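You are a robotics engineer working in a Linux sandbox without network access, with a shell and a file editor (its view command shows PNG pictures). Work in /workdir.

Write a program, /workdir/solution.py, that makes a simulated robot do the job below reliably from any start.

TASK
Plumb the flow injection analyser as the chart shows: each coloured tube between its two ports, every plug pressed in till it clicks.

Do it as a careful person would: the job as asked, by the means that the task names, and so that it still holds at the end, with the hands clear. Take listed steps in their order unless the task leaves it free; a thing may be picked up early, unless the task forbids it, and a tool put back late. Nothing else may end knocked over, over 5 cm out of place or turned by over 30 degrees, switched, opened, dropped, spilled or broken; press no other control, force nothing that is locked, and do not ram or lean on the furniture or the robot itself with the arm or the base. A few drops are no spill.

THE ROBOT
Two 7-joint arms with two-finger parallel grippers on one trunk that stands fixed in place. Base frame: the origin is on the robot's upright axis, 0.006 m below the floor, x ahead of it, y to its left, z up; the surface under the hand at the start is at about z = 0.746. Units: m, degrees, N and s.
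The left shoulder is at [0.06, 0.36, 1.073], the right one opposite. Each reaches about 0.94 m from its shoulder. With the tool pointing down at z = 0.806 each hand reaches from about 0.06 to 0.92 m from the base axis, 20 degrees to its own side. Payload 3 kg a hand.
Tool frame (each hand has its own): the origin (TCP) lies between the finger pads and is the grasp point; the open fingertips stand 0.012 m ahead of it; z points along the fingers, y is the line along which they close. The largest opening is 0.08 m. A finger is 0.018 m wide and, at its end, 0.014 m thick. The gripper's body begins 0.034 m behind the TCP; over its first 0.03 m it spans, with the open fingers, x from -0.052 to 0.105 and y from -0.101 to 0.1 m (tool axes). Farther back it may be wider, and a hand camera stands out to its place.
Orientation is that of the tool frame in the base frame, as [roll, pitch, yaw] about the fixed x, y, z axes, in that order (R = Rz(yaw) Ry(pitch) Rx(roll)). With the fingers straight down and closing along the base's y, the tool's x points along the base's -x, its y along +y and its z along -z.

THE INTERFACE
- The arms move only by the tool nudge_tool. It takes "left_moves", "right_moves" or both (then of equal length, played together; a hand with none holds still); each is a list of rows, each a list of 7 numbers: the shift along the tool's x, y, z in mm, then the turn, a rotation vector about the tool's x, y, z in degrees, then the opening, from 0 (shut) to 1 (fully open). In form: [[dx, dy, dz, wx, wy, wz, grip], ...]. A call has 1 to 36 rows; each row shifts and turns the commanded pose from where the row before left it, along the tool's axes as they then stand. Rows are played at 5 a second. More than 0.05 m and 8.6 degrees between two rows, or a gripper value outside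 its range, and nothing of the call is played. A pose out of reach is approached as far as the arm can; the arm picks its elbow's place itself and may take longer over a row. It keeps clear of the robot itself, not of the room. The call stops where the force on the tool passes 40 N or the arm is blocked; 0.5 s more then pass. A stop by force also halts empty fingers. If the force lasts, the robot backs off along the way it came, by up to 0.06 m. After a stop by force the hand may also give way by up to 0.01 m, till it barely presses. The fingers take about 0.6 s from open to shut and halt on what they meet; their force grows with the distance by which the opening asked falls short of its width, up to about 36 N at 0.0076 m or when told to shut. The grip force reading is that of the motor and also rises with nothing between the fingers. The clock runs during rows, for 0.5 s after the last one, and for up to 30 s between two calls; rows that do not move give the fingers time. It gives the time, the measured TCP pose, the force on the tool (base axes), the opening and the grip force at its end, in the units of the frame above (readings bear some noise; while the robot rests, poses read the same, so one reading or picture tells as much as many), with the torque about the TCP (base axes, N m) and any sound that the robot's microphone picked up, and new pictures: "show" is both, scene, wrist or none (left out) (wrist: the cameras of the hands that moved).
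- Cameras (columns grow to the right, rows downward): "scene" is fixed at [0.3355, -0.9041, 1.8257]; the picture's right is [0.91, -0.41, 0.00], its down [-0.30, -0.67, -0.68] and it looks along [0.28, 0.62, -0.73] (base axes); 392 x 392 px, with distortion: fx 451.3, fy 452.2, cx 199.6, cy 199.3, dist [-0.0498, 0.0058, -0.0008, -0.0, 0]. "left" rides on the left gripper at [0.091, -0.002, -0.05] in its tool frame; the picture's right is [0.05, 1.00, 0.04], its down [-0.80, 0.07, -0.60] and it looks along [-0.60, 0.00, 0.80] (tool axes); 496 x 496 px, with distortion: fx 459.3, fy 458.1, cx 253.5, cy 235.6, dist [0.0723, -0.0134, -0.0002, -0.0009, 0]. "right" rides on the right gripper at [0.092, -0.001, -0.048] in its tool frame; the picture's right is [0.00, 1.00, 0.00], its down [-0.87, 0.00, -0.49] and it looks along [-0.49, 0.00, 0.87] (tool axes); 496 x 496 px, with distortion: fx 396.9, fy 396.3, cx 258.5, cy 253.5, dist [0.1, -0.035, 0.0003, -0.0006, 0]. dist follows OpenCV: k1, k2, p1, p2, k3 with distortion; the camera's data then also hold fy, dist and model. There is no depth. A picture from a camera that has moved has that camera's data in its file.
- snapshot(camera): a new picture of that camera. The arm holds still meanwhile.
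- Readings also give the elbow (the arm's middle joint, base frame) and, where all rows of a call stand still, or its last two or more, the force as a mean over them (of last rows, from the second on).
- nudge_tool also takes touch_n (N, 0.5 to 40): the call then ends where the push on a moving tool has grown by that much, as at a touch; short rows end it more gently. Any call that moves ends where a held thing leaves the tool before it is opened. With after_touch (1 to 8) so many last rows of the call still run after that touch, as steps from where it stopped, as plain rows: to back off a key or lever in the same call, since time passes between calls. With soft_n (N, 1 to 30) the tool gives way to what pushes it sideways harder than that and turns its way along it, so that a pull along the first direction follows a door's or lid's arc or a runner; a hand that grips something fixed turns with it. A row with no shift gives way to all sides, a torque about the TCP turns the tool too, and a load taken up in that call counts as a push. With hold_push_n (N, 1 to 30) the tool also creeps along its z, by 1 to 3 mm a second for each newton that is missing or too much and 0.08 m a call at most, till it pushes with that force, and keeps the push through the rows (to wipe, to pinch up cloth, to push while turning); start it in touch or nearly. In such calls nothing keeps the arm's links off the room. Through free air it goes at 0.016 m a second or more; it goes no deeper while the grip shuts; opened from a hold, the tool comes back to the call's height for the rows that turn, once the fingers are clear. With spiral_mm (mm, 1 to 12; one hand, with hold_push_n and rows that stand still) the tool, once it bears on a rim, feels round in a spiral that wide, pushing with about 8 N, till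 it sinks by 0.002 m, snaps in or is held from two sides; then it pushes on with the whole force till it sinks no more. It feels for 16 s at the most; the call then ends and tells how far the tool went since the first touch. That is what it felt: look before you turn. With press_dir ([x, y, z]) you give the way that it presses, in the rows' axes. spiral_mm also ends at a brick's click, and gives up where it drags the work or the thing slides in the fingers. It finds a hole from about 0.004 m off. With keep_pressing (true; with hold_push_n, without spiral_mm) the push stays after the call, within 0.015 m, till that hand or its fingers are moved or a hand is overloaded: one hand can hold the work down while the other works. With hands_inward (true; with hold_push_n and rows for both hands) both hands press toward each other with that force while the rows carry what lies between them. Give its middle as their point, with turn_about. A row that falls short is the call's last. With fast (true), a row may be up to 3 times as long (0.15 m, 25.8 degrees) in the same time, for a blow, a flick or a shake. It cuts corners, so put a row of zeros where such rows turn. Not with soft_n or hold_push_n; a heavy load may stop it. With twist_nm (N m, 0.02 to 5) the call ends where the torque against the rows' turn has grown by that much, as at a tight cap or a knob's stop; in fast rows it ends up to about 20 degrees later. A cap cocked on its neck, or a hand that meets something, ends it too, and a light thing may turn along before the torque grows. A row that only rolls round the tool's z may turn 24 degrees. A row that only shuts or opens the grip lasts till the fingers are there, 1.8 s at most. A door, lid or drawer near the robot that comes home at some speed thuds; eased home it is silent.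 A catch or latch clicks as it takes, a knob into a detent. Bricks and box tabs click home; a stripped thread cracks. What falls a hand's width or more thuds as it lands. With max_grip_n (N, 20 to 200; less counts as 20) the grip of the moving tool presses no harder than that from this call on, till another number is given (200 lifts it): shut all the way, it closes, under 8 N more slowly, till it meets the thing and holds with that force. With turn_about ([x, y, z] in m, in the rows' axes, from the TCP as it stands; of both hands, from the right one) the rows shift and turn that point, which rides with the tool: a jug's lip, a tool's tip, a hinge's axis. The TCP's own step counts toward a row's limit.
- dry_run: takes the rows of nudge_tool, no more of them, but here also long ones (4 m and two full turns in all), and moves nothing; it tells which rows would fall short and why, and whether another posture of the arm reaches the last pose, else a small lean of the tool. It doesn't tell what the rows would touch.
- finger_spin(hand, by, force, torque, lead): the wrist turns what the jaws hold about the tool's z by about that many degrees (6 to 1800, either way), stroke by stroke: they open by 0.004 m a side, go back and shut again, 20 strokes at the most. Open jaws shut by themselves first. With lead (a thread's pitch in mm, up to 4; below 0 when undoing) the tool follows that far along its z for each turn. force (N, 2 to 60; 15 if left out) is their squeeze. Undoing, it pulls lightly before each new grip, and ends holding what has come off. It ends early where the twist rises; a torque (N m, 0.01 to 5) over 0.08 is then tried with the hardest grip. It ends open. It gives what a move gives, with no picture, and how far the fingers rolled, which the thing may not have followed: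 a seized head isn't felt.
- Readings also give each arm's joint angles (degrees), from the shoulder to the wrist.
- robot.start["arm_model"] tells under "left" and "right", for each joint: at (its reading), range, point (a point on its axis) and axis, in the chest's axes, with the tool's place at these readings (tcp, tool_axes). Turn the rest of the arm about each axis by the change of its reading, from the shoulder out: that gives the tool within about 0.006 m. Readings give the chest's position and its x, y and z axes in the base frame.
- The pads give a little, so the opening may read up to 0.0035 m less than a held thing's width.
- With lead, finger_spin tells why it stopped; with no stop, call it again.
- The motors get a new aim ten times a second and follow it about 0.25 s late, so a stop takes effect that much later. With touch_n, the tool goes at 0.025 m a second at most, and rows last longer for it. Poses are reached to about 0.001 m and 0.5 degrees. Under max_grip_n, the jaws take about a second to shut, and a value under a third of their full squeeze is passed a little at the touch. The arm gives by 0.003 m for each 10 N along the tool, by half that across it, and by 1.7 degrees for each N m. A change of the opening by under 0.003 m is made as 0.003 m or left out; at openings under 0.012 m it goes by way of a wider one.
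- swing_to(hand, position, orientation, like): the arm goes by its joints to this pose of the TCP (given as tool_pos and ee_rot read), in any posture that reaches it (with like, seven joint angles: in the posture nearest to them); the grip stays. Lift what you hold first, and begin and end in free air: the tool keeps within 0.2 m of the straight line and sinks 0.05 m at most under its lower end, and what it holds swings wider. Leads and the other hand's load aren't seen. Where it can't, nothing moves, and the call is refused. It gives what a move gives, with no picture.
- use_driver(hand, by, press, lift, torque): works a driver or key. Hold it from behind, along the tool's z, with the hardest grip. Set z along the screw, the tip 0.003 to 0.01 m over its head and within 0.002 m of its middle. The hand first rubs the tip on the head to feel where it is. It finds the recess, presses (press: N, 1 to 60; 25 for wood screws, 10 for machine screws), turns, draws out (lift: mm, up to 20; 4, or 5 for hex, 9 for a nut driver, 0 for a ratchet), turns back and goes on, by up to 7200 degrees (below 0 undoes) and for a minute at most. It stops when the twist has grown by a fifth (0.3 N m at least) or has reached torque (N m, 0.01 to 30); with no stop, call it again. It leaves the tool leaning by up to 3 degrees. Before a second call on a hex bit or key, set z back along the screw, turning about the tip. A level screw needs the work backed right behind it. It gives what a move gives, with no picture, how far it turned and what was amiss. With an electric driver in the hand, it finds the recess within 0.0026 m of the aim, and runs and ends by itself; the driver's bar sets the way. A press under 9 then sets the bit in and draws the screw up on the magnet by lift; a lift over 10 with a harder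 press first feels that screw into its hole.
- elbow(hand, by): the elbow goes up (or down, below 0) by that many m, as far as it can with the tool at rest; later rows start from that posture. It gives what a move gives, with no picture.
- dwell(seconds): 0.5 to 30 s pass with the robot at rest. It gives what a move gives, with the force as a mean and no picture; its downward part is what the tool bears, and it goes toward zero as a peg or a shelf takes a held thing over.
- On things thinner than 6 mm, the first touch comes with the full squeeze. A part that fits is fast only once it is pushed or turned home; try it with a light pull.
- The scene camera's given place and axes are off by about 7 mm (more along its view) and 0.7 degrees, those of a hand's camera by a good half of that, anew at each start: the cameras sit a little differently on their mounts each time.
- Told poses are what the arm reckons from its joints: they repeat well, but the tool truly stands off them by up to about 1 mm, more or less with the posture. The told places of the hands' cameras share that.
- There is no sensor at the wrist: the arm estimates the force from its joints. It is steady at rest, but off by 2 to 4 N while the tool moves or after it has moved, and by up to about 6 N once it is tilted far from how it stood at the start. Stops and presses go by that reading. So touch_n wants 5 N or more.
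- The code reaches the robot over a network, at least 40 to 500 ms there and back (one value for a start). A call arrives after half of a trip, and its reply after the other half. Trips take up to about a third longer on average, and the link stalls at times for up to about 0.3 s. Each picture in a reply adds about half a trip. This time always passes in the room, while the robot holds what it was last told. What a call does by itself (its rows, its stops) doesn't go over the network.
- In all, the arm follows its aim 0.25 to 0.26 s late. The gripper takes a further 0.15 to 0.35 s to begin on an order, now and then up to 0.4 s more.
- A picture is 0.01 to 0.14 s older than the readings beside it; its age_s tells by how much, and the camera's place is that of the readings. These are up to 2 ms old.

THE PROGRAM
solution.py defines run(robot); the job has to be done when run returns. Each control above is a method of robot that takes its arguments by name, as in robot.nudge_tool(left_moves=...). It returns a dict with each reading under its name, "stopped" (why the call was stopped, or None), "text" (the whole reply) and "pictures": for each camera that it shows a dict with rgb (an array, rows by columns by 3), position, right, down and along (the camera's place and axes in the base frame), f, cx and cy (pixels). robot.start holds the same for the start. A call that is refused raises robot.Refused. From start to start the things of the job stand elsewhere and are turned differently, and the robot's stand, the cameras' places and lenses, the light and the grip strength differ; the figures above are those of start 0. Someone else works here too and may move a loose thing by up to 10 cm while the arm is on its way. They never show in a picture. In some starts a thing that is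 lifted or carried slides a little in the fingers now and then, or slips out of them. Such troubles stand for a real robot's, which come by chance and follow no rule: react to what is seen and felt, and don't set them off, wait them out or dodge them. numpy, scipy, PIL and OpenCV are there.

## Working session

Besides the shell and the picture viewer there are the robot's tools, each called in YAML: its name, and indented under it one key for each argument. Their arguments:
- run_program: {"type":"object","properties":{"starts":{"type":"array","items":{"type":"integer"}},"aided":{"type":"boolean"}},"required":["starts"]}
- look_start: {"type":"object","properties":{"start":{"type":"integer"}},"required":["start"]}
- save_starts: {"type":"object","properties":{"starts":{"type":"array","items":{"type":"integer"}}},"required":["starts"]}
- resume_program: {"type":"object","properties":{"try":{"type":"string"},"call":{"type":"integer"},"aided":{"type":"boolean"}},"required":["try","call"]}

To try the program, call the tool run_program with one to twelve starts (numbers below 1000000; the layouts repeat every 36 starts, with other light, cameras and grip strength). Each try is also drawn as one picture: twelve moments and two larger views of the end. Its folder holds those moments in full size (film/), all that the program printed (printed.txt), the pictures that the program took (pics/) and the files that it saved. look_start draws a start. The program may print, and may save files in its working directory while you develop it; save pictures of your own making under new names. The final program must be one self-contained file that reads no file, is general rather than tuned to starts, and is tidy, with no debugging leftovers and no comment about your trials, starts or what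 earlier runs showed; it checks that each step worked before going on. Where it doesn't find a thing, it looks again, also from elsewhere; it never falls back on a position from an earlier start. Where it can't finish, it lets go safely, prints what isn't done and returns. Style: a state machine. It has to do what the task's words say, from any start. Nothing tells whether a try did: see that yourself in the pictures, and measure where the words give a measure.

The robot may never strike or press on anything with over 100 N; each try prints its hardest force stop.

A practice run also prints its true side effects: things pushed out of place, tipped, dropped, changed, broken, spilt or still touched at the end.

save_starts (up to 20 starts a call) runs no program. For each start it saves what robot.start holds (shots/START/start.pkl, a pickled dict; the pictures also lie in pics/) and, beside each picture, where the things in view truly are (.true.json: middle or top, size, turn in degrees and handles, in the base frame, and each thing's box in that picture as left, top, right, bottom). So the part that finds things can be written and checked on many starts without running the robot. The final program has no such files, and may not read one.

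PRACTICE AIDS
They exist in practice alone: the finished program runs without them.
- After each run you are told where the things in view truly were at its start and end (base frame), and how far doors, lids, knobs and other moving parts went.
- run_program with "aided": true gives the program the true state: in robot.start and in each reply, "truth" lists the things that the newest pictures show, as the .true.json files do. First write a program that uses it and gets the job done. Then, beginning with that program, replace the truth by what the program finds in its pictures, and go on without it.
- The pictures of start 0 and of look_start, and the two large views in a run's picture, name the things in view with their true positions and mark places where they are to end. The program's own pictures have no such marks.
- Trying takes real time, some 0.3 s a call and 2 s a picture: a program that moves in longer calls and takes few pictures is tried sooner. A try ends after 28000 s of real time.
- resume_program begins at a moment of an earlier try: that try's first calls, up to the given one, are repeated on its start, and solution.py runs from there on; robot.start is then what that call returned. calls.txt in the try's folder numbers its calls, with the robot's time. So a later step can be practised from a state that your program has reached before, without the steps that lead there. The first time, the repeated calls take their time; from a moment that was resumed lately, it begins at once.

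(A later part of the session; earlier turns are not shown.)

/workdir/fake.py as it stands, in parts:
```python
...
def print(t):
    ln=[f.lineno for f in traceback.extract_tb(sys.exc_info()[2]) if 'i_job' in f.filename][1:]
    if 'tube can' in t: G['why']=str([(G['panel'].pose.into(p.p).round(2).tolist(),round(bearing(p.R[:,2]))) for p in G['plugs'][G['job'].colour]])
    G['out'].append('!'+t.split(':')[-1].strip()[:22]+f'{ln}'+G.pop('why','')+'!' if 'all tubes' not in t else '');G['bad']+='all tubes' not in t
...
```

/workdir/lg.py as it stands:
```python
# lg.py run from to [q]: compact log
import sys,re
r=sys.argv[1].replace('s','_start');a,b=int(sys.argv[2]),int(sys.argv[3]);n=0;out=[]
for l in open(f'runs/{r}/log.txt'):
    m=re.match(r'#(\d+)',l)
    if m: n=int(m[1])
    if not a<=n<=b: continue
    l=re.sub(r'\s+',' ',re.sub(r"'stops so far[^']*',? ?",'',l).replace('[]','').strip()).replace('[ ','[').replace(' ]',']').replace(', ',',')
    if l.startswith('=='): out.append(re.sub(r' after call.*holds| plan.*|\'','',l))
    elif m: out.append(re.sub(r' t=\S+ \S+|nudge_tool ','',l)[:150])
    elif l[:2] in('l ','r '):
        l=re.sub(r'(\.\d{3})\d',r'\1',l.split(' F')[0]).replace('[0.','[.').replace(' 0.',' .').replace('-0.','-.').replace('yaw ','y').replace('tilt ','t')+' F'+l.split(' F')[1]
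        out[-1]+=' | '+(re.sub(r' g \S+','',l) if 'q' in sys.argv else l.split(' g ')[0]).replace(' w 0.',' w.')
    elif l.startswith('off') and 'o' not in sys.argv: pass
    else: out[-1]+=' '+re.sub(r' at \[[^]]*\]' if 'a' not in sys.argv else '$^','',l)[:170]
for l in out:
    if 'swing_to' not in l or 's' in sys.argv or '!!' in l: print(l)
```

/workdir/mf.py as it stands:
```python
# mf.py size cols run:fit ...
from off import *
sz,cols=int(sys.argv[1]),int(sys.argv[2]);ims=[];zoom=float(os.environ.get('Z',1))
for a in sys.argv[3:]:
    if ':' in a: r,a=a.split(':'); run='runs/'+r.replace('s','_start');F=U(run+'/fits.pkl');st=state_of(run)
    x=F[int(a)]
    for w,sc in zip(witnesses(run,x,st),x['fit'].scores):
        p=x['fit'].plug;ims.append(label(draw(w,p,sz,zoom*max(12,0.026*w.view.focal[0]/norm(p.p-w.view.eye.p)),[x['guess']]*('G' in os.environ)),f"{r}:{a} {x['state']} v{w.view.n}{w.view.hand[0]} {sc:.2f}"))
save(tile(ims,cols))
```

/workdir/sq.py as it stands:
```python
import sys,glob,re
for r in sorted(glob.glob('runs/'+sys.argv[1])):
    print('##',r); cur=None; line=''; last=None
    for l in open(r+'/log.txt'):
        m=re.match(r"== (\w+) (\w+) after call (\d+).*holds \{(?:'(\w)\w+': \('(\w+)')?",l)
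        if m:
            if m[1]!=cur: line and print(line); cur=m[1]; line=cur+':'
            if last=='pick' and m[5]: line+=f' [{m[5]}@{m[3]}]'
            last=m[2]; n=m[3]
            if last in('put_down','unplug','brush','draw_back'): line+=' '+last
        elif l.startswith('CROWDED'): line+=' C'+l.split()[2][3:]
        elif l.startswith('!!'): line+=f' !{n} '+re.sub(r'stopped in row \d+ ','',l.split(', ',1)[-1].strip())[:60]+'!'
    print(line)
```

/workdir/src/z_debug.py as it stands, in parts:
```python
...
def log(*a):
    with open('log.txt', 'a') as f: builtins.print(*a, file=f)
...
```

```bash
cd /workdir; python sq.py '030_start*'; python pr.py '030_start490'; python t_press3.py '030_start*'; cat > t_pr4.py <<'E'
import re,sys,glob
for d in sorted(glob.glob('runs/'+sys.argv[1]),key=lambda s:int(s.split('start')[1])):
    L=open(d+'/log.txt').read().split('\n== ')
    for b in L:
        h=b.split('\n')[0]
        if ' press ' not in h: continue
        if len(sys.argv)>2 and 'snap' in b: continue
        col=h.split()[0][:3]; n=int(h.split('call ')[1].split()[0])
        seq=[]
        for c in b.split('\n#')[1:-1]:
            F=eval(re.findall(r' F(\[[^\]]*\])',c)[0]); tp=[float(x) for x in re.findall(r'to port \[([^\]]*)\]',c)[0].split()]
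            g=re.findall(r' w ([\d.]+) g ([\d.]+)',c)[0]
            seq.append((tp,F[2],'*' if 'snap' in c else ''))
        if seq: print(d[5:8],d[14:],col,n,g,' '.join(f"{a[2]:.1f}/{f:.0f}{s}" for a,f,s in seq),seq[-1][0][:2])
E
python t_pr4.py '030_start490'; python t_pr4.py 030_start94
```

```text
## runs/030_start130
None:
blue: [body@40]
yellow: [front@181]
red: [tube@288]
green: [front@405]
orange: [front@511]
purple: [body@633]
black: [front@774]
None: !877 !! all tubes are plumbed!
## runs/030_start490
None:
blue: [body@45]
yellow: [front@192]
red: [tube@298]
green: [front@417]
orange: [front@527] draw_back draw_back draw_back !666 line_up: no straight way! draw_back !698 draw_back: the plug doesn't go in! !707 line_up: no straight way!
purple: [body@760]
black: [front@900]
None: !1004 !! all tubes are plumbed!
## runs/030_start58
None:
blue: [body@40]
yellow: [front@181]
red: [tube@290]
green: [front@408]
orange: [front@518]
purple: [tube@641]
black: !765 pick: the tube can't be reached! !772 pick: the tube has been moved! !784 pick: the tube can't be reached! !790 pick: the tube isn't where it seemed to lie! [front@809]
None: !913 !! all tubes are plumbed!
## runs/030_start94
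None:
blue: [body@41]
yellow: [front@181]
red: [tube@287]
green: [front@403]
orange: [front@513]
purple: [body@642]
black: [front@790]
None: !898 !! all tubes are plumbed!
runs/030_start490
blu115 l fit11 0.74 0.45 d[-0.6 0.1 0.9][2.1 0.5] an[[-0.2,0.6],[0.4,-0.6]] t10.0 o(-0.3,-0.3) 0.3 1.7/6 8.9/15 OK
blu153 l fit14 0.73 0.62 d[-0.3 0. 0.3][2. 0.1] an[[0.1,0.3],[-0.3,-0.6]] t1.9 o(0.3,-0.5) -0.3 1.8/7 8.4/18 OK
yel225 l fit22 0.78 0.69 d[-0.4 0.1 0.2][1. -0.2] an[[0.1,0.2],[-0.9,-0.2]] t1.2 o(0.1,0.1) -0.1 1.8/9 8.0/17 OK
yel263 l fit25 0.83 0.67 d[-0.7 -0.4 0.5][2.3 0.7] an[[-0.1,-0.6],[0.4,-0.7]] t2.3 o(-0.1,0.1) -0.2 2.2/8 8.2/16 OK
red343 l fit34 0.83 0.57 d[-0.4 -0. 0.2][1.6 0.2] an[[0.3,0.2],[0.6,-0.5]] t9.5 o(0.4,-0.7) 0.0 1.3/3 8.6/17 OK
red382 l fit37 0.82 0.71 d[-0.8 -0.1 0.6][7.1 0.6] an[[-0.1,0.3],[-0.9,-0.5]] t7.0 o(0.2,-0.3) 0.3 1.5/8 8.6/18 OK
gre448 r fit45 0.74 0.59 d[0.5 -0.2 0.1][-0.1 0.2] an[[0.0,-0.0],[-0.2,2.2]] t0.4 o(0.1,0.0) 0.1 2.5/9 8.1/18 OK
gre487 r fit48 0.87 0.56 d[-1. -0.5 3.2][3.9 -0.7] an[[0.5,0.1],[-0.6,1.2]] t10.3 o(0.5,-0.6) -0.4 1.3/9 11.6/25 OK
ora576 r fit58 0.76 0.53 d[-0.2 -0.3 0.4][2.7 -0.1] an[[0.0,0.0],[-0.3,2.2]] t2.8 o(0.2,-0.3) -0.3 1.2/5 8.7/20 OK
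ora617 r fit61 0.87 0.47 d[0.9 -0.7 -0.5][-4.1 0.7] an[[0.7,0.1],[-0.2,1.1]] t11.9 o(0.4,0.0) -1.0 -0.1/12 X
ora632 r fit62 0.91 0.44 d[2. 0.6 -1.8][-4. -0.7] an[[0.2,0.3],[-0.2,1.0]] t15.9 o(0.4,-0.1) -2.7 -0.7/15 X
ora647 r fit63 0.93 0.29 d[1.6 -0.7 -1.4][-2. 0.5] an[[0.7,0.5],[-0.1,1.1]] t18.0 o(0.9,-0.1) -3.3 -0.7/6 -0.2/18 X
ora676 r fit65 0.71 0.48 d[-0.5 0.2 -0.2][-1.3 -0.3] an[[-0.0,-0.0],[-1.2,1.8]] t5.4 o(1.1,0.1) 0.9 3.7/7 9.9/28 X
ora718 r fit67 0.89 0.21 d[0.8 1. 0.4][-0.1 0.7] an[[0.4,-1.2],[0.0,-0.0]] t4.8 o(0.1,-0.5) -0.2 1.7/6 8.8/19 OK
pur825 r fit79 0.69 0.32 d[-0.9 -0.1 0.4][1.3 -0.] an[[0.0,0.1],[-1.0,1.8]] t1.5 o(0.4,-0.1) 0.0 2.1/8 8.0/15 OK
pur863 r fit82 0.78 0.39 d[0.7 -0.3 -0.6][1.5 0.8] an[[0.2,0.1],[-0.5,0.7]] t1.7 o(-0.1,0.2) -0.2 1.2/6 8.1/16 OK
bla931 r fit94 0.93 0.45 d[-0.1 -0.3 0.4][1.1 0.1] an[[0.2,0.0],[0.0,0.0]] t0.7 o(0.0,0.7) 0.1 1.8/4 9.0/16 OK
bla970 r fit101 0.89 0.46 d[0.3 0.1 -0.1][0.7 0.1] an[[-0.6,-0.1],[-1.0,0.5]] t0.7 o(0.1,-0.3) -0.1 2.2/9 7.7/18 OK
490 ora 625 -1.0/6 -0.9/6 -0.4/9 -0.1/12 [0.1, 0.05]
490 ora 640 -2.7/8 -2.6/10 -1.0/11 -0.7/15 [0.29, 0.38]
490 ora 655 -3.3/1 -0.7/2 -0.7/3 -0.8/6 -0.8/10 -0.7/12 -0.5/16 -0.3/18 [2.94, -0.6]
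490 ora 684 0.9/4 3.6/2 3.6/4 3.6/7 3.6/11 3.7/13 3.9/15 4.4/18 5.2/21 5.6/23 7.8/25 9.5/25 9.8/28 [-0.2, 3.7]
030 490 blu 123 ('0.0125', '31.0') 0.3/1 0.6/2 1.2/3 1.7/6 2.5/8 3.2/10 3.8/14 4.2/16 4.9/18 8.8/15* [-0.11, -0.01]
030 490 blu 161 ('0.0125', '31.6') -0.3/2 -0.0/3 1.4/6 1.8/7 2.3/11 3.0/13 3.7/15 4.2/18 5.5/19 8.4/18* [-0.03, 0.31]
030 490 yel 233 ('0.0125', '31.3') -0.1/2 0.1/3 1.1/5 1.8/9 2.0/11 3.0/13 3.5/16 4.0/19 8.0/17* [0.14, 0.15]
030 490 yel 271 ('0.0125', '30.8') -0.1/2 0.1/3 1.2/5 2.2/8 2.8/10 3.3/13 4.0/16 6.1/16 8.2/16* [0.16, 0.3]
030 490 red 351 ('0.0125', '31.5') 0.0/-1 0.2/1 0.9/2 1.3/3 1.7/5 2.4/8 2.9/9 3.6/14 4.1/16 4.9/19 8.6/17* [-0.04, -0.04]
030 490 red 390 ('0.0125', '31.0') 0.3/2 0.6/3 1.0/3 1.5/8 2.8/8 3.3/12 4.1/15 4.8/17 7.3/17 8.6/18* [0.03, -0.24]
030 490 gre 456 ('0.0125', '31.2') 0.1/4 0.2/5 1.8/6 2.5/9 2.7/12 3.5/15 4.0/18 4.6/21 8.1/18* [-0.11, -0.08]
030 490 gre 495 ('0.0122', '30.7') -0.4/2 -0.2/3 0.8/5 1.3/9 2.1/10 2.6/13 3.0/15 3.8/18 5.3/20 6.9/21 8.0/22 10.2/22 11.6/25* [0.87, -0.25]
030 490 ora 584 ('0.0125', '30.5') -0.3/2 0.1/3 1.0/4 1.2/5 1.5/7 1.7/11 2.9/12 3.7/15 4.2/17 4.6/21 8.7/20* [-0.08, 0.31]
030 490 ora 625 ('0.0122', '31.5') -1.0/6 -0.9/6 -0.4/9 -0.1/12 [0.1, 0.05]
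030 490 ora 640 ('0.0122', '31.1') -2.7/8 -2.6/10 -1.0/11 -0.7/15 [0.29, 0.38]
030 490 ora 655 ('0.0125', '31.2') -3.3/1 -0.7/2 -0.7/3 -0.8/6 -0.8/10 -0.7/12 -0.5/16 -0.3/18 [2.94, -0.6]
030 490 ora 684 ('0.0125', '30.4') 0.9/4 3.6/2 3.6/4 3.6/7 3.6/11 3.7/13 3.9/15 4.4/18 5.2/21 5.6/23 7.8/25 9.5/25 9.8/28 [-0.2, 3.7]
030 490 ora 726 ('0.0125', '31.1') -0.2/1 0.2/3 0.9/4 1.7/6 2.4/9 3.0/12 3.3/14 4.0/17 4.4/18 4.9/22 8.8/19* [0.0, 0.04]
030 490 pur 833 ('0.0125', '31.3') -0.0/1 0.2/2 1.6/6 2.1/8 2.7/10 3.4/13 4.1/16 4.8/19 8.0/15* [-0.55, -0.32]
030 490 pur 871 ('0.0125', '31.0') -0.2/1 0.1/2 0.2/3 1.2/6 2.1/9 3.0/12 3.8/15 4.0/17 4.6/19 8.1/16* [0.05, 0.02]
030 490 bla 939 ('0.0125', '30.9') 0.1/1 0.5/2 1.3/2 1.8/4 2.4/6 2.7/8 3.4/11 4.1/14 5.0/17 5.3/20 9.0/16* [-0.4, -0.24]
030 490 bla 978 ('0.0125', '31.0') -0.1/2 0.1/3 1.2/6 2.2/9 3.0/11 3.5/14 4.0/17 4.5/20 7.7/18* [0.02, -0.06]
030 94 blu 112 ('0.0123', '43.8') -0.6/-1 -0.4/1 0.9/0 1.5/5 1.7/7 2.4/10 2.8/12 3.3/15 4.0/18 6.3/18 7.8/19* [-0.01, 0.22]
030 94 blu 152 ('0.0123', '44.1') -0.2/-1 0.1/0 1.2/2 1.8/4 2.5/6 3.0/10 3.4/12 4.2/16 8.1/14* [-0.29, 0.12]
030 94 yel 220 ('0.0123', '44.0') -0.3/-0 0.1/0 0.8/2 1.2/5 2.0/7 3.0/8 3.4/11 3.9/14 4.3/18 8.1/14* [-0.51, 0.17]
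030 94 yel 259 ('0.012', '43.8') -0.2/-2 0.2/-1 1.1/-0 1.4/2 2.2/5 2.6/8 3.1/10 3.9/13 4.4/16 7.3/14* [-0.17, -0.31]
030 94 red 339 ('0.0123', '43.8') -0.1/-1 0.2/0 0.9/1 1.6/3 1.7/6 3.1/10 3.7/11 4.1/12 6.7/13 8.7/15* [-0.07, 0.65]
030 94 red 377 ('0.0125', '44.4') -0.2/-1 0.0/0 1.0/3 2.0/5 2.6/8 3.0/10 3.8/12 4.6/14 8.0/12* [-0.53, 0.4]
030 94 gre 446 ('0.0122', '44.0') -0.3/0 0.0/2 0.9/3 1.3/6 2.3/9 3.0/12 3.5/14 3.8/17 4.2/18 7.7/18* [-0.27, 0.2]
030 94 gre 486 ('0.0123', '44.0') -0.2/0 0.1/1 0.8/4 0.9/7 2.2/9 2.8/12 3.0/14 3.5/17 4.3/21 8.1/17* [0.78, -0.25]
030 94 ora 569 ('0.0125', '44.4') -0.1/0 0.2/2 1.7/4 2.1/6 2.7/9 3.6/13 3.8/13 4.2/17 6.7/15 8.7/16* [-0.06, 0.08]
030 94 ora 609 ('0.0123', '43.9') -0.2/0 0.2/1 0.9/3 1.4/4 1.6/8 2.4/10 3.0/12 3.5/15 4.1/17 5.8/17 8.4/17* [-0.07, 0.35]
030 94 pur 717 ('0.0123', '43.6') 0.4/0 0.9/1 1.6/4 1.6/4 1.7/9 1.8/12 4.6/13 5.0/16 5.3/18 5.8/21 9.8/18* [0.64, 0.02]
030 94 pur 757 ('0.0123', '44.3') 0.6/1 1.2/1 1.4/3 2.4/4 2.9/5 3.3/8 4.2/12 4.7/13 5.3/16 8.3/15 9.6/17* [0.38, -0.1]
030 94 bla 834 ('0.0123', '43.7') 0.2/0 0.5/2 1.4/4 2.1/6 2.6/10 3.1/11 4.2/15 4.5/18 6.6/17 8.6/17* [-0.11, 0.1]
030 94 bla 873 ('0.012', '43.9') 0.2/1 0.6/2 0.9/6 2.2/8 3.1/10 3.9/14 4.5/17 6.5/16 8.8/17* [0.15, -0.08]
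```

```bash
cd /workdir && cat > t_pr5.py <<'E'
import re,sys,glob,os,numpy as np
for d in sorted(glob.glob('runs/0[12-9]*_start*'),key=lambda s:(s[:8],int(s.split('start')[1].split('_')[0]))):
    if not os.path.exists(d+'/log.txt') or d[5:8]<'016': continue
    L=open(d+'/log.txt').read().split('\n== ');G=[];M=[];X=0;E=[]
    for b in L:
        h=b.split('\n')[0]
        if ' press ' not in h: continue
        try:
            seq=[(eval(re.findall(r' F(\[[^\]]*\])',c)[0])[2],float(re.findall(r' g ([\d.]+)',c)[0]),float(re.findall(r'to port \[([^\]]*)\]',c)[0].split()[2])) for c in b.split('\n#')[1:-1]]
        except Exception: continue
        if not seq: continue
        if 'snap' in b: M.append(max(s[0] for s in seq));G.append(seq[0][1]);E.append(seq[-1][2])
        else: X+=1
    if G: print(d[5:],f'grip {np.median(G):.0f} push med {np.median(M):.0f} max {max(M):.0f} n {len(G)} fails {X} deepest {max(E):.1f}')
E
python t_pr5.py; python - <<'E'
import glob,os
calls=[l.split() for l in open('/workdir/runs/029_start490/calls.txt')]
snaps=[int(c[0]) for c in calls if c[3]=='snapshot']
n=lambda f:int(os.path.basename(f).split('_')[0])
pics=sorted(n(f) for f in glob.glob('/workdir/runs/029_start490/pics/*.png') if n(f))
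print(len(snaps),len(pics));print([(p,s) for p,s in zip(pics,snaps) if p in (532,535,536,640,643,644,674,1056,1059,1060,1091,1116,1151,1230,1233,1249)])
E
```

```text
016_start9 grip 27 push med 19 max 19 n 1 fails 1 deepest 6.7
017_start13 grip 33 push med 18 max 18 n 1 fails 0 deepest 7.7
018_start16 grip 31 push med 15 max 15 n 1 fails 0 deepest 8.5
020_start0 grip 36 push med 18 max 22 n 14 fails 1 deepest 10.3
020_start1 grip 31 push med 19 max 21 n 14 fails 0 deepest 9.2
020_start2 grip 26 push med 18 max 22 n 14 fails 1 deepest 9.1
020_start3 grip 32 push med 19 max 23 n 14 fails 1 deepest 8.6
020_start15 grip 29 push med 19 max 22 n 14 fails 0 deepest 9.7
020_start17 grip 32 push med 20 max 23 n 14 fails 1 deepest 8.9
020_start18 grip 42 push med 20 max 22 n 14 fails 1 deepest 10.4
020_start19 grip 29 push med 20 max 23 n 15 fails 1 deepest 9.1
020_start20 grip 34 push med 18 max 21 n 14 fails 1 deepest 9.9
020_start21 grip 25 push med 20 max 22 n 14 fails 1 deepest 9.1
020_start22 grip 43 push med 17 max 21 n 14 fails 3 deepest 9.4
020_start23 grip 34 push med 17 max 20 n 14 fails 0 deepest 8.8
023_start40 grip 43 push med 20 max 22 n 14 fails 0 deepest 8.8
023_start41 grip 38 push med 19 max 21 n 14 fails 0 deepest 8.6
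023_start42 grip 31 push med 19 max 22 n 14 fails 0 deepest 9.1
023_start43 grip 27 push med 20 max 21 n 14 fails 1 deepest 9.9
023_start44 grip 30 push med 19 max 22 n 14 fails 3 deepest 11.8
023_start45 grip 38 push med 19 max 20 n 14 fails 0 deepest 8.5
023_start46 grip 41 push med 19 max 23 n 14 fails 1 deepest 9.4
023_start47 grip 31 push med 18 max 21 n 14 fails 1 deepest 8.8
023_start48 grip 25 push med 18 max 22 n 14 fails 0 deepest 9.0
023_start49 grip 26 push med 19 max 21 n 14 fails 0 deepest 9.6
023_start50 grip 29 push med 18 max 21 n 14 fails 0 deepest 9.2
023_start52 grip 28 push med 18 max 20 n 14 fails 2 deepest 9.0
026_start27 grip 32 push med 19 max 22 n 14 fails 0 deepest 11.3
026_start30 grip 30 push med 18 max 21 n 15 fails 0 deepest 9.2
026_start32 grip 23 push med 18 max 20 n 14 fails 0 deepest 9.1
026_start33 grip 31 push med 20 max 22 n 14 fails 1 deepest 10.4
026_start60 grip 25 push med 20 max 23 n 14 fails 0 deepest 10.0
026_start61 grip 42 push med 20 max 22 n 14 fails 1 deepest 9.0
027_start32 grip 23 push med 19 max 22 n 14 fails 0 deepest 9.3
027_start33 grip 31 push med 19 max 24 n 14 fails 2 deepest 9.3
027_start60 grip 25 push med 19 max 22 n 15 fails 13 deepest 9.9
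027_start63 grip 36 push med 20 max 28 n 14 fails 0 deepest 9.5
027_start64 grip 37 push med 19 max 30 n 14 fails 0 deepest 9.1
027_start65 grip 23 push med 18 max 21 n 14 fails 1 deepest 9.8
028_start40 grip 43 push med 20 max 22 n 14 fails 0 deepest 8.8
028_start49 grip 26 push med 19 max 26 n 14 fails 0 deepest 9.2
028_start60 grip 25 push med 20 max 22 n 14 fails 0 deepest 9.7
028_start64 grip 37 push med 19 max 22 n 14 fails 1 deepest 10.0
028_start66 grip 26 push med 20 max 22 n 14 fails 0 deepest 10.0
028_start67 grip 42 push med 19 max 22 n 15 fails 1 deepest 10.1
030_start58 grip 33 push med 19 max 22 n 14 fails 0 deepest 9.1
030_start94 grip 44 push med 17 max 21 n 14 fails 0 deepest 9.8
030_start130 grip 45 push med 19 max 22 n 14 fails 0 deepest 9.6
030_start490 grip 31 push med 19 max 25 n 14 fails 4 deepest 11.6
193 193
[(532, 482), (535, 485), (536, 486), (640, 587), (643, 590), (644, 591), (674, 620), (1056, 993), (1059, 996), (1060, 997), (1091, 1027), (1116, 1052), (1151, 1086), (1230, 1164), (1233, 1167), (1249, 1183)]
```

```bash
cd /workdir && python lg.py 030s490 600 740 | cut -c1-250; python mf.py 260 6 030s490:48 61 62 63 65 67
```

```text
#600 10 {'touch_n': 8} | r [.706 -.024 .931] y75 t2.8 F[-2.1,-1.0,-0.1] w.0395
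== orange hand_over {left: (front,[4.9,0.0,14.3],12)}
#601 25 | l [.707 .090 .895] y-95 t55.1 F[-0.3,-1.3,-1.6] w.0122 | r [.705 -.043 .977] y-90 t57.8 F[0.0,2.0,0.3] w.0296
#602 look right fit59 locate v[602] 0.68 [0.74] d=[2.6 -1. -6.9] lean=[-2.8 0.8] tilt 47.4 TRUE err [-0.2 -4.4 6.8] tilt 50
#603 9 | r [.707 .027 1.036] y-90 t55.6 F[-1.5,1.2,-1.6] w.0296
#604 13 | r [.706 .042 .928] y-89 t55.3 F[-1.4,1.0,1.6] w.0296
#605 look right fit60 locate v[605,602] 0.67 [0.92 0.53] d=[-1.1 0.6 7.5] lean=[1.1 0.2] tilt 48.3 TRUE err [-0.1 0.3 0.8] tilt 50
#606 5 | r [.706 .069 .908] y-90 t56.2 F[-2.6,1.1,-0.5] w.0296
#607 1 | r [.706 .068 .909] y-90 t56.1 F[-2.4,1.0,-1.0] w.0125
#608 1 | l [.707 .090 .895] y-95 t55.0 F[-0.4,-1.4,-1.7] w.0304
#609 6 | l [.717 .135 .893] y-95 t55.0 F[0.8,-3.2,-2.5] w.0304
== orange bring_second {right: (rear,[-0.7,0.0,-10.7],-98)}
#610 10 | l [.721 .167 .989] y-70 t37.8 F[0.6,-1.3,-1.1] w.0304 | r [.674 .001 .916] y-40 t45.5 F[0.2,2.9,0.5] w.0125
#611 10 | l [.721 .168 .988] y-70 t37.8 F[1.0,-1.2,-0.3] w.0304 | r [.667 -.032 .915] y11 t33.5 F[-0.6,2.9,0.4] w.0125
#612 10 | l [.721 .168 .988] y-70 t37.8 F[1.0,-1.5,-0.3] w.0304 | r [.687 -.059 .917] y62 t21.7 F[-0.9,0.8,0.6] w.0125
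#613 10 | l [.721 .168 .988] y-70 t37.8 F[0.8,-1.7,-0.5] w.0304 | r [.721 -.061 .916] y113 t10.9 F[-2.8,2.4,-0.9] w.0122
#614 10 | l [.721 .168 .988] y-70 t37.8 F[0.7,-2.2,-0.6] w.0304 | r [.807 -.084 .897] y164 t8.2 F[0.1,-1.1,1.0] w.0122
#615 look right
#616 6 | l [.720 .088 .966] y-70 t37.8 F[1.2,-1.9,-0.8] w.0304 | r [.806 -.084 .856] y164 t8.0 F[-1.7,0.7,0.9] w.0122
#617 5 | l [.720 .088 .929] y-70 t37.8 F[1.1,-2.2,-0.6] w.0304 | r [.806 -.085 .818] y164 t8.1 F[-1.8,0.2,0.9] w.0122
== orange line_up {right: (rear,[-0.7,0.0,-10.7],-98)}
#618 look right
#619 look left anchor True [0.67 0.12 0.] anchor True [-0.25 1.07 0.] fit61 locate v[618,619] 0.63 [0.87 0.47] d=[0.9 -0.7 -0.5] lean=[-4.1 0.7] tilt 4.2 TRUE err [2.4 -0.2 1.7] tilt 2
#620 3 to port [-0.13 -0.41 -6.97] | r [.805 -.085 .812] y163 t12.0 F[-0.8,0.8,1.1] w.0122
#621 1 to port [0.12 0.07 -4.97] | r [.804 -.086 .810] y163 t11.9 F[-0.6,-0.1,1.2] w.0122
#622 1 to port [0.02 0.07 -3.97] | r [.805 -.086 .809] y163 t11.9 F[0.3,0.1,2.2] w.0122
#623 1 to port [0.12 0.07 -2.87] | r [.804 -.086 .808] y163 t11.9 F[-0.4,0.0,1.8] w.0122
#624 1 to port [-0.08 -0.23 -1.97] | r [.805 -.085 .807] y163 t11.9 F[-0.4,0.2,2.6] w.0122
#625 1 to port [-0.18 -0.23 -1.77] | r [.805 -.085 .807] y163 t11.9 F[-0.4,0.1,4.0] w.0122
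== orange press {right: (rear,[-2.4,0.8,-10.0],-102)} mouth [0.8049 -0.0856 0.8057]
#626 1 to port [-0.28 -0.33 -0.97] | r [.805 -.085 .806] y163 t11.9 F[-0.3,-0.2,5.6] w.0122
#627 1 to port [-0.38 -0.33 -0.87] | r [.805 -.085 .806] y163 t11.9 F[-0.7,-0.4,6.3] w.0122
#628 2 to port [0.05 -0.16 -0.37] | r [.804 -.085 .806] y163 t12.0 F[-0.5,0.5,9.1] w.0122
#629 2 to port [0.1 0.05 -0.08] | r [.804 -.086 .805] y163 t12.1 F[-1.9,-0.2,12.2] w.0122
#630 2 to port [0.12 0.07 -0.07] | r [.804 -.086 .805] y163 t11.9 F[-0.2,-0.1,5.8] w.0122
== orange draw_back {right: (rear,[-2.4,0.8,-10.0],-102)}
#631 8 | r [.805 -.086 .830] y163 t11.9 F[-0.6,-0.5,-0.8] w.0122
#632 2 | r [.804 -.084 .818] y164 t12.3 F[-0.2,0.0,1.1] w.0122
== orange line_up {right: (rear,[-2.4,0.8,-10.0],-102)}
#633 look right
#634 look left anchor True [0.21 0.26 0.] anchor True [-0.2 1.01 0.] fit62 locate v[633,634] 0.66 [0.91 0.44] d=[2. 0.6 -1.8] lean=[-4. -0.7] tilt 3.8 TRUE err [3.7 -0.6 3.3] tilt 7
#635 3 to port [0.35 0.71 -6.08] | r [.802 -.085 .809] y164 t15.9 F[-0.9,0.1,1.6] w.0122
#636 1 to port [-0.3 0.21 -4.47] | r [.803 -.084 .808] y164 t15.8 F[-0.9,0.3,1.9] w.0122
#637 1 to port [-0.4 0.01 -3.77] | r [.803 -.084 .807] y164 t15.8 F[-1.2,0.3,2.0] w.0122
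#638 1 to port [-0.55 -0.08 -3.58] | r [.803 -.084 .807] y164 t15.9 F[-1.2,0.1,3.3] w.0122
#639 1 to port [-0.2 0.21 -2.87] | r [.803 -.084 .806] y164 t15.8 F[-1.5,-0.2,4.2] w.0122
#640 1 to port [-0.25 0.12 -2.68] | r [.803 -.084 .806] y164 t15.9 F[-1.5,-0.8,6.0] w.0122
== orange press {right: (rear,[-5.0,0.1,-7.9],-106)} mouth [0.8027 -0.0843 0.8036]
#641 1 to port [-0.35 0.12 -2.68] | r [.803 -.084 .806] y164 t15.9 F[-2.3,-1.0,7.5] w.0122
#642 2 to port [-0.41 0.07 -2.6] | r [.803 -.084 .806] y164 t16.2 F[-0.5,-1.5,9.6] w.0122
#643 2 to port [0.29 0.28 -1.] | r [.802 -.084 .804] y164 t16.2 F[-0.9,-2.1,11.3] w.0122
#644 2 to port [0.29 0.38 -0.7] | r [.802 -.084 .804] y164 t16.2 F[-2.5,-3.0,15.3] w.0122
#645 2 to port [0.35 0.42 -0.68] | r [.802 -.084 .804] y164 t15.9 F[-1.1,-1.2,5.9] w.0122
== orange draw_back {right: (rear,[-5.0,0.1,-7.9],-106)}
#646 8 | r [.802 -.085 .827] y164 t15.8 F[-0.5,0.9,0.7] w.0122
#647 2 | r [.802 -.083 .815] y164 t16.3 F[-0.1,0.1,-0.2] w.0122
== orange line_up {right: (rear,[-5.0,0.1,-7.9],-106)}
#648 look right
#649 look left anchor True [0.69 0.51 0.] anchor True [-0.13 1.14 0.] fit63 locate v[648,649] 0.71 [0.93 0.29] d=[1.6 -0.7 -1.4] lean=[-2. 0.5] tilt 1.9 TRUE err [5.4 -0.7 5.] tilt 12
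#650 3 to port [0.63 -0.33 -6.26] | r [.800 -.084 .808] y164 t18.0 F[-1.1,0.8,0.3] w.0122
#651 1 to port [-0.37 0.47 -5.26] | r [.801 -.085 .807] y164 t18.0 F[-2.0,0.7,0.9] w.0122
#652 1 to port [0.09 0.39 -4.77] | r [.800 -.084 .806] y164 t18.1 F[-0.5,-0.6,2.7] w.0122
#653 1 to port [-0.11 -0.01 -4.27] | r [.800 -.084 .806] y164 t18.1 F[-0.8,-0.5,4.0] w.0122
#654 1 to port [-0.11 -0.01 -4.27] | r [.800 -.084 .806] y164 t18.1 F[-1.4,-0.9,4.8] w.0122
#655 1 to port [-0.41 -0.11 -4.07] | r [.801 -.084 .806] y164 t18.1 F[-1.9,-1.1,6.2] w.0122
== orange press {right: (rear,[-6.8,0.9,-6.2],-108)} mouth [0.8007 -0.0845 0.8019]
#656 5 {'touch_n': 6} ["stopped in row 5 (right hand): the force on the tool changed by as much as was asked; the commanded pose now lies on the row's to port [-0.87 0.07 -3.26] | r [.801 -.084 .805] y164 t18.0 F[-0.4,0.1,1.1] w.0122
#657 3 {'hold_push_n': 9,'spiral_mm': 2,'press_dir': [-0.30901699437494745,0.009959258520991568,0.9510043692629314]} ['the right tool went since the f to port [2.44 0.01 -0.72] | r [.798 -.085 .802] y163 t18.4 F[-2.1,0.8,2.1] w.0125
#658 1 to port [2.34 -0. -0.72] | r [.798 -.085 .802] y163 t18.4 F[-3.6,1.2,2.8] w.0125
#659 2 to port [2.26 -0.17 -0.75] | r [.798 -.084 .802] y163 t18.6 F[-3.5,0.0,5.8] w.0125
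#660 2 to port [2.25 -0.23 -0.78] | r [.798 -.084 .802] y163 t18.8 F[-3.1,0.8,9.5] w.0125
#661 2 to port [2.29 -0.26 -0.69] | r [.797 -.084 .802] y163 t18.9 F[-2.0,1.8,11.9] w.0125
#662 2 to port [2.28 -0.32 -0.52] | r [.797 -.084 .802] y163 t19.1 F[-2.5,1.7,16.0] w.0125
#663 2 to port [2.94 -0.6 -0.33] | r [.797 -.084 .802] y163 t19.2 F[-2.8,0.8,18.3] w.0125
#664 4 to port [2.93 -0.63 -0.3] | r [.797 -.084 .802] y163 t18.2 F[-5.1,1.8,1.9] w.0125
== orange draw_back {right: (rear,[-6.8,0.9,-6.2],-108)}
#665 8 | r [.798 -.085 .827] y163 t18.5 F[-0.8,0.3,0.0] w.0125
#666 2 | r [.800 -.084 .813] y164 t18.2 F[-1.2,1.3,2.4] w.0125
== orange line_up {right: (rear,[-6.8,0.9,-6.2],-108)}
#667 look right
#668 look left anchor True [0.56 0.42 0.] anchor True [-0.11 1.09 0.] fit64 locate v[667,668] 0.65 [0.87 0.51] d=[-4.4 0.4 4.3] lean=[23.8 -0.8] tilt 24.7 TRUE err [0.7 0.4 -0.8] tilt 23 !! orange,line_up: no straight way
== orange take_stock {right: (rear,[2.2,0.4,-10.5],-84)}
#669 dwell 0 {'seconds': 1.0}
#670 1 | l [.721 .088 .928] y-70 t37.8 F[0.8,-1.8,-1.3] w.0304
#671 8 | l [.703 .134 .992] y-70 t37.8 F[1.6,-1.5,-1.5] w.0304
== orange bring_second {right: (rear,[2.2,0.4,-10.5],-84)}
#672 8 | l [.742 .121 .975] y-70 t37.8 F[-0.3,-2.0,-0.6] w.0304 | r [.730 -.057 .916] y126 t8.3 F[-1.1,0.5,0.0] w.0125
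#673 8 | l [.741 .121 .976] y-70 t37.8 F[0.6,-1.5,-0.8] w.0304 | r [.806 -.087 .899] y89 t6.3 F[-0.5,-0.3,0.1] w.0125
#674 look right
#675 6 | l [.740 .040 .955] y-70 t37.7 F[1.1,-0.6,0.0] w.0304 | r [.807 -.087 .855] y89 t6.6 F[0.4,1.9,0.4] w.0125
#676 5 | l [.741 .042 .917] y-70 t37.8 F[1.2,-2.3,-0.3] w.0304 | r [.807 -.088 .818] y89 t6.3 F[1.1,0.4,0.9] w.0125
== orange line_up {right: (rear,[2.2,0.4,-10.5],-84)}
#677 look right
#678 look left TRACK moved [1.2 -1.6 0.] -0.35 TRACK moved [-1.6 1.5 0.] 0.33 anchor True [-0.01 -0.02 0.] anchor True [-1.15 1.84 0.] fit65 locate v[677,678] 0.60 [0.71 0.48] d=[-0.5 0.2 -0.2] lean=[-1.3 -0.3] tilt 1.2 TRUE err [0.1 0.5 -0.7] tilt 1
#679 3 to port [0.26 -0.47 -5.92] | r [.806 -.087 .812] y89 t5.3 F[-0.4,-0.2,-0.3] w.0125
#680 1 to port [-0.45 0.63 -4.82] | r [.807 -.088 .811] y89 t5.3 F[-1.4,-1.1,0.2] w.0125
#681 1 to port [0.26 -0.17 -3.72] | r [.806 -.088 .809] y89 t5.3 F[-0.8,-1.0,0.9] w.0125
#682 1 to port [0.46 -0.27 -2.92] | r [.806 -.087 .809] y89 t5.3 F[-0.8,-0.5,0.3] w.0125
#683 1 to port [0.06 0.03 -1.72] | r [.807 -.088 .807] y89 t5.3 F[-0.5,0.5,0.3] w.0125
#684 1 to port [-0.65 0.03 -0.92] | r [.807 -.088 .807] y89 t5.3 F[-0.8,-0.1,-0.6] w.0125
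== orange press {right: (rear,[2.4,0.1,-10.4],-85)} mouth [0.8069 -0.0881 0.8062]
#685 5 {'touch_n': 6} to port [-1. -0.22 0.87] | r [.808 -.088 .805] y89 t5.4 F[-1.0,0.5,4.0] w.0125
#686 3 {'hold_push_n': 9,'spiral_mm': 3,'press_dir': [0.09237058744656157,-0.013902487804194272,0.9956276389331662]} ['the right tool went since the f to port [0.33 3.49 3.56] | r [.806 -.091 .802] y89 t5.5 F[3.2,1.6,2.4] w.0125
#687 1 to port [0.23 3.49 3.56] | r [.806 -.091 .802] y89 t5.5 F[2.5,1.2,3.8] w.0125
#688 2 to port [0.18 3.54 3.65] | r [.806 -.091 .802] y89 t5.6 F[3.2,2.0,6.6] w.0125
#689 2 to port [0.07 3.54 3.65] | r [.806 -.091 .802] y89 t5.6 F[1.9,0.3,11.3] w.0125
#690 2 to port [0.02 3.49 3.74] | r [.806 -.091 .802] y89 t5.7 F[2.2,1.1,13.3] w.0125
#691 2 to port [-0.24 3.44 3.94] | r [.806 -.091 .802] y89 t5.9 F[5.3,1.8,15.1] w.0125
#692 2 to port [-0.04 3.34 4.44] | r [.806 -.091 .801] y89 t5.9 F[3.5,1.2,18.3] w.0125
#693 2 to port [-0.24 3.94 5.24] | r [.806 -.092 .800] y89 t5.9 F[1.9,0.0,20.6] w.0125
#694 2 to port [-0.2 3.89 5.63] | r [.806 -.092 .800] y89 t6.0 F[4.2,0.5,23.2] w.0125
#695 2 to port [-0. 3.5 7.83] | r [.805 -.092 .798] y89 t6.0 F[2.7,0.4,24.7] w.0129
#696 2 to port [-0.25 3.7 9.52] | r [.806 -.092 .796] y89 t6.1 F[4.4,1.5,25.4] w.0125
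#697 2 to port [-0.2 3.7 9.82] | r [.806 -.092 .796] y89 t6.1 F[2.5,1.2,28.5] w.0125
#698 7 to port [-0.03 3.75 9.76] | r [.806 -.092 .796] y89 t5.4 F[3.3,0.2,0.9] w.0125
== orange draw_back {right: (rear,[2.4,0.1,-10.4],-85)}
#699 8 | r [.806 -.091 .822] y89 t5.5 F[-2.2,2.3,0.0] w.0125 !! orange,draw_back: the plug doesn't go in
== orange take_stock {right: (rear,[2.4,0.1,-10.4],-85)}
#700 dwell 0 {'seconds': 1.0}
#701 1 | l [.741 .042 .916] y-70 t37.8 F[1.3,-1.7,-0.3] w.0304
#702 8 | l [.724 .089 .980] y-70 t37.8 F[0.4,-1.5,-0.7] w.0304
== orange bring_second {right: (rear,[2.4,0.1,-10.4],-85)}
#703 7 | l [.741 .120 .975] y-70 t37.7 F[-0.5,-1.3,-0.6] w.0304 | r [.704 -.064 .916] y89 t5.5 F[-0.8,0.2,-0.6] w.0125
#704 6 | l [.740 .120 .977] y-70 t37.8 F[0.4,-1.5,-1.0] w.0304 | r [.806 -.088 .898] y89 t5.1 F[-2.3,2.5,-1.1] w.0125
#705 look right
#706 6 | l [.741 .041 .953] y-70 t37.7 F[0.9,-1.2,-1.5] w.0304 | r [.806 -.088 .855] y89 t5.0 F[-1.4,0.6,1.8] w.0125
#707 5 | l [.740 .041 .916] y-70 t37.9 F[1.0,-1.0,-0.6] w.0304 | r [.806 -.088 .818] y89 t5.1 F[-0.5,1.1,0.8] w.0125
== orange line_up {right: (rear,[2.4,0.1,-10.4],-85)}
#708 look right
#709 look left TRACK moved [1.6 -1.4 0.] -0.32 TRACK moved [-1.6 1.4 0.] 0.29 anchor True [-0.04 -0.08 0.] anchor True [-1.3 1.74 0.] fit66 locate v[708,709] 0.57 [0.67 0.55] d=[-0.9 0.2 -5.5] lean=[-9.8 -0.3] tilt 9.8 TRUE err [-0.2 -0.4 -0.3] tilt 
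== orange take_stock {right: (rear,[2.5,-0.1,-5.4],-95)}
#710 dwell 0 {'seconds': 1.0}
#711 1 | l [.740 .041 .917] y-70 t37.9 F[0.9,-0.9,-0.7] w.0304
#712 8 | l [.723 .087 .979] y-70 t37.9 F[1.5,-1.0,-2.4] w.0304
== orange bring_second {right: (rear,[2.5,-0.1,-5.4],-95)}
#713 8 | l [.723 .169 .983] y-70 t38.2 F[1.3,-1.0,-1.7] w.0304 | r [.727 -.057 .917] y124 t3.7 F[1.3,0.9,-1.0] w.0125
#714 8 | l [.723 .168 .983] y-70 t37.5 F[1.0,-0.9,-1.2] w.0304 | r [.742 -.038 .915] y159 t3.2 F[-0.8,0.9,0.0] w.0125
#715 8 | l [.724 .168 .983] y-70 t37.5 F[0.7,-0.1,-1.3] w.0304 | r [.809 -.084 .892] y194 t5.1 F[-1.4,-0.3,1.2] w.0125
#716 look right
#717 6 | l [.724 .088 .961] y-70 t38.0 F[1.2,-0.6,-0.9] w.0304 | r [.809 -.085 .851] y194 t5.2 F[-1.6,0.3,0.9] w.0125
#718 5 | l [.723 .089 .923] y-70 t38.0 F[1.5,-0.4,0.1] w.0304 | r [.809 -.085 .813] y194 t4.5 F[-0.2,0.5,1.3] w.0125
== orange line_up {right: (rear,[2.5,-0.1,-5.4],-95)}
#719 look right
#720 look left TRACK moved [0.7 -1.4 0.] 0.0 anchor True [0.42 -1.15 0.] anchor True [0.02 -0.02 0.] fit67 locate v[719,720] 0.62 [0.89 0.21] d=[0.8 1. 0.4] lean=[-0.1 0.7] tilt 0.8 TRUE err [0.1 -0.9 -0.2] tilt 0
#721 2 to port [0.17 -0.92 -5.93] | r [.808 -.084 .807] y194 t4.8 F[-0.9,0.0,0.5] w.0125
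#722 1 to port [-0.03 0.68 -5.23] | r [.809 -.086 .806] y194 t4.8 F[-1.5,-0.1,0.8] w.0125
#723 1 to port [-0.03 0.78 -4.23] | r [.809 -.086 .805] y194 t4.8 F[-2.0,0.0,0.9] w.0125
#724 1 to port [-0.23 -1.02 -2.93] | r [.809 -.084 .804] y194 t4.8 F[-1.3,0.0,0.8] w.0125
#725 1 to port [-0.03 0.58 -2.13] | r [.809 -.086 .803] y194 t4.8 F[-1.8,-0.6,0.8] w.0125
#726 1 to port [0.07 0.48 -1.03] | r [.809 -.086 .802] y194 t4.8 F[-1.5,-0.5,0.9] w.0125
== orange press {right: (rear,[1.7,-1.1,-5.8],-95)} mouth [0.809 -0.0856 0.8016]
#727 1 to port [-0.03 0.48 -0.23] | r [.809 -.086 .801] y194 t4.8 F[-1.5,-0.3,1.2] w.0125
#728 1 to port [-0.13 0.38 0.17] | r [.809 -.086 .801] y194 t4.8 F[-1.0,-0.2,2.6] w.0125
#729 1 to port [0.17 0.18 0.87] | r [.808 -.085 .800] y194 t4.8 F[-1.7,-0.6,3.9] w.0125
#730 2 to port [-0.07 0.07 1.68] | r [.809 -.085 .799] y194 t4.9 F[-1.7,-1.2,6.3] w.0125
#731 2 to port [0.25 -0.16 2.38] | r [.808 -.085 .799] y194 t5.1 F[0.1,-1.5,9.2] w.0125
#732 2 to port [0.25 -0.06 2.98] | r [.808 -.085 .798] y194 t5.1 F[-1.4,-1.7,11.9] w.0125
#733 2 to port [0.27 -0.02 3.29] | r [.808 -.085 .798] y194 t5.3 F[-0.3,-0.3,13.6] w.0125
#734 2 to port [-0.03 -0.42 3.99] | r [.808 -.085 .797] y194 t5.3 F[-1.7,-0.7,17.1] w.0125
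#735 2 to port [-0.07 -0.41 4.4] | r [.808 -.085 .797] y194 t5.6 F[1.1,-0.1,18.2] w.0125
#736 2 to port [0.03 -0.41 4.9] | r [.808 -.085 .796] y194 t5.6 F[-0.5,-0.9,21.9] w.0125
#737 2 ['heard: snap'] to port [0. 0.04 8.8] | r [.808 -.085 .792] y194 t5.7 F[2.7,2.6,18.7] w.0125
#738 5 to port [0.07 0.08 8.87] | r [.809 -.085 .792] y194 t4.8 F[-0.5,1.1,1.1] w.0125
== orange release {right: (rear,[1.7,-1.1,-5.8],-95)}
#739 1 | r [.809 -.085 .792] y194 t4.8 F[-1.1,1.0,1.2] w.0205
#740 3 | r [.809 -.084 .816] y194 t4.8 F[-1.3,1.2,0.1] w.0205
```

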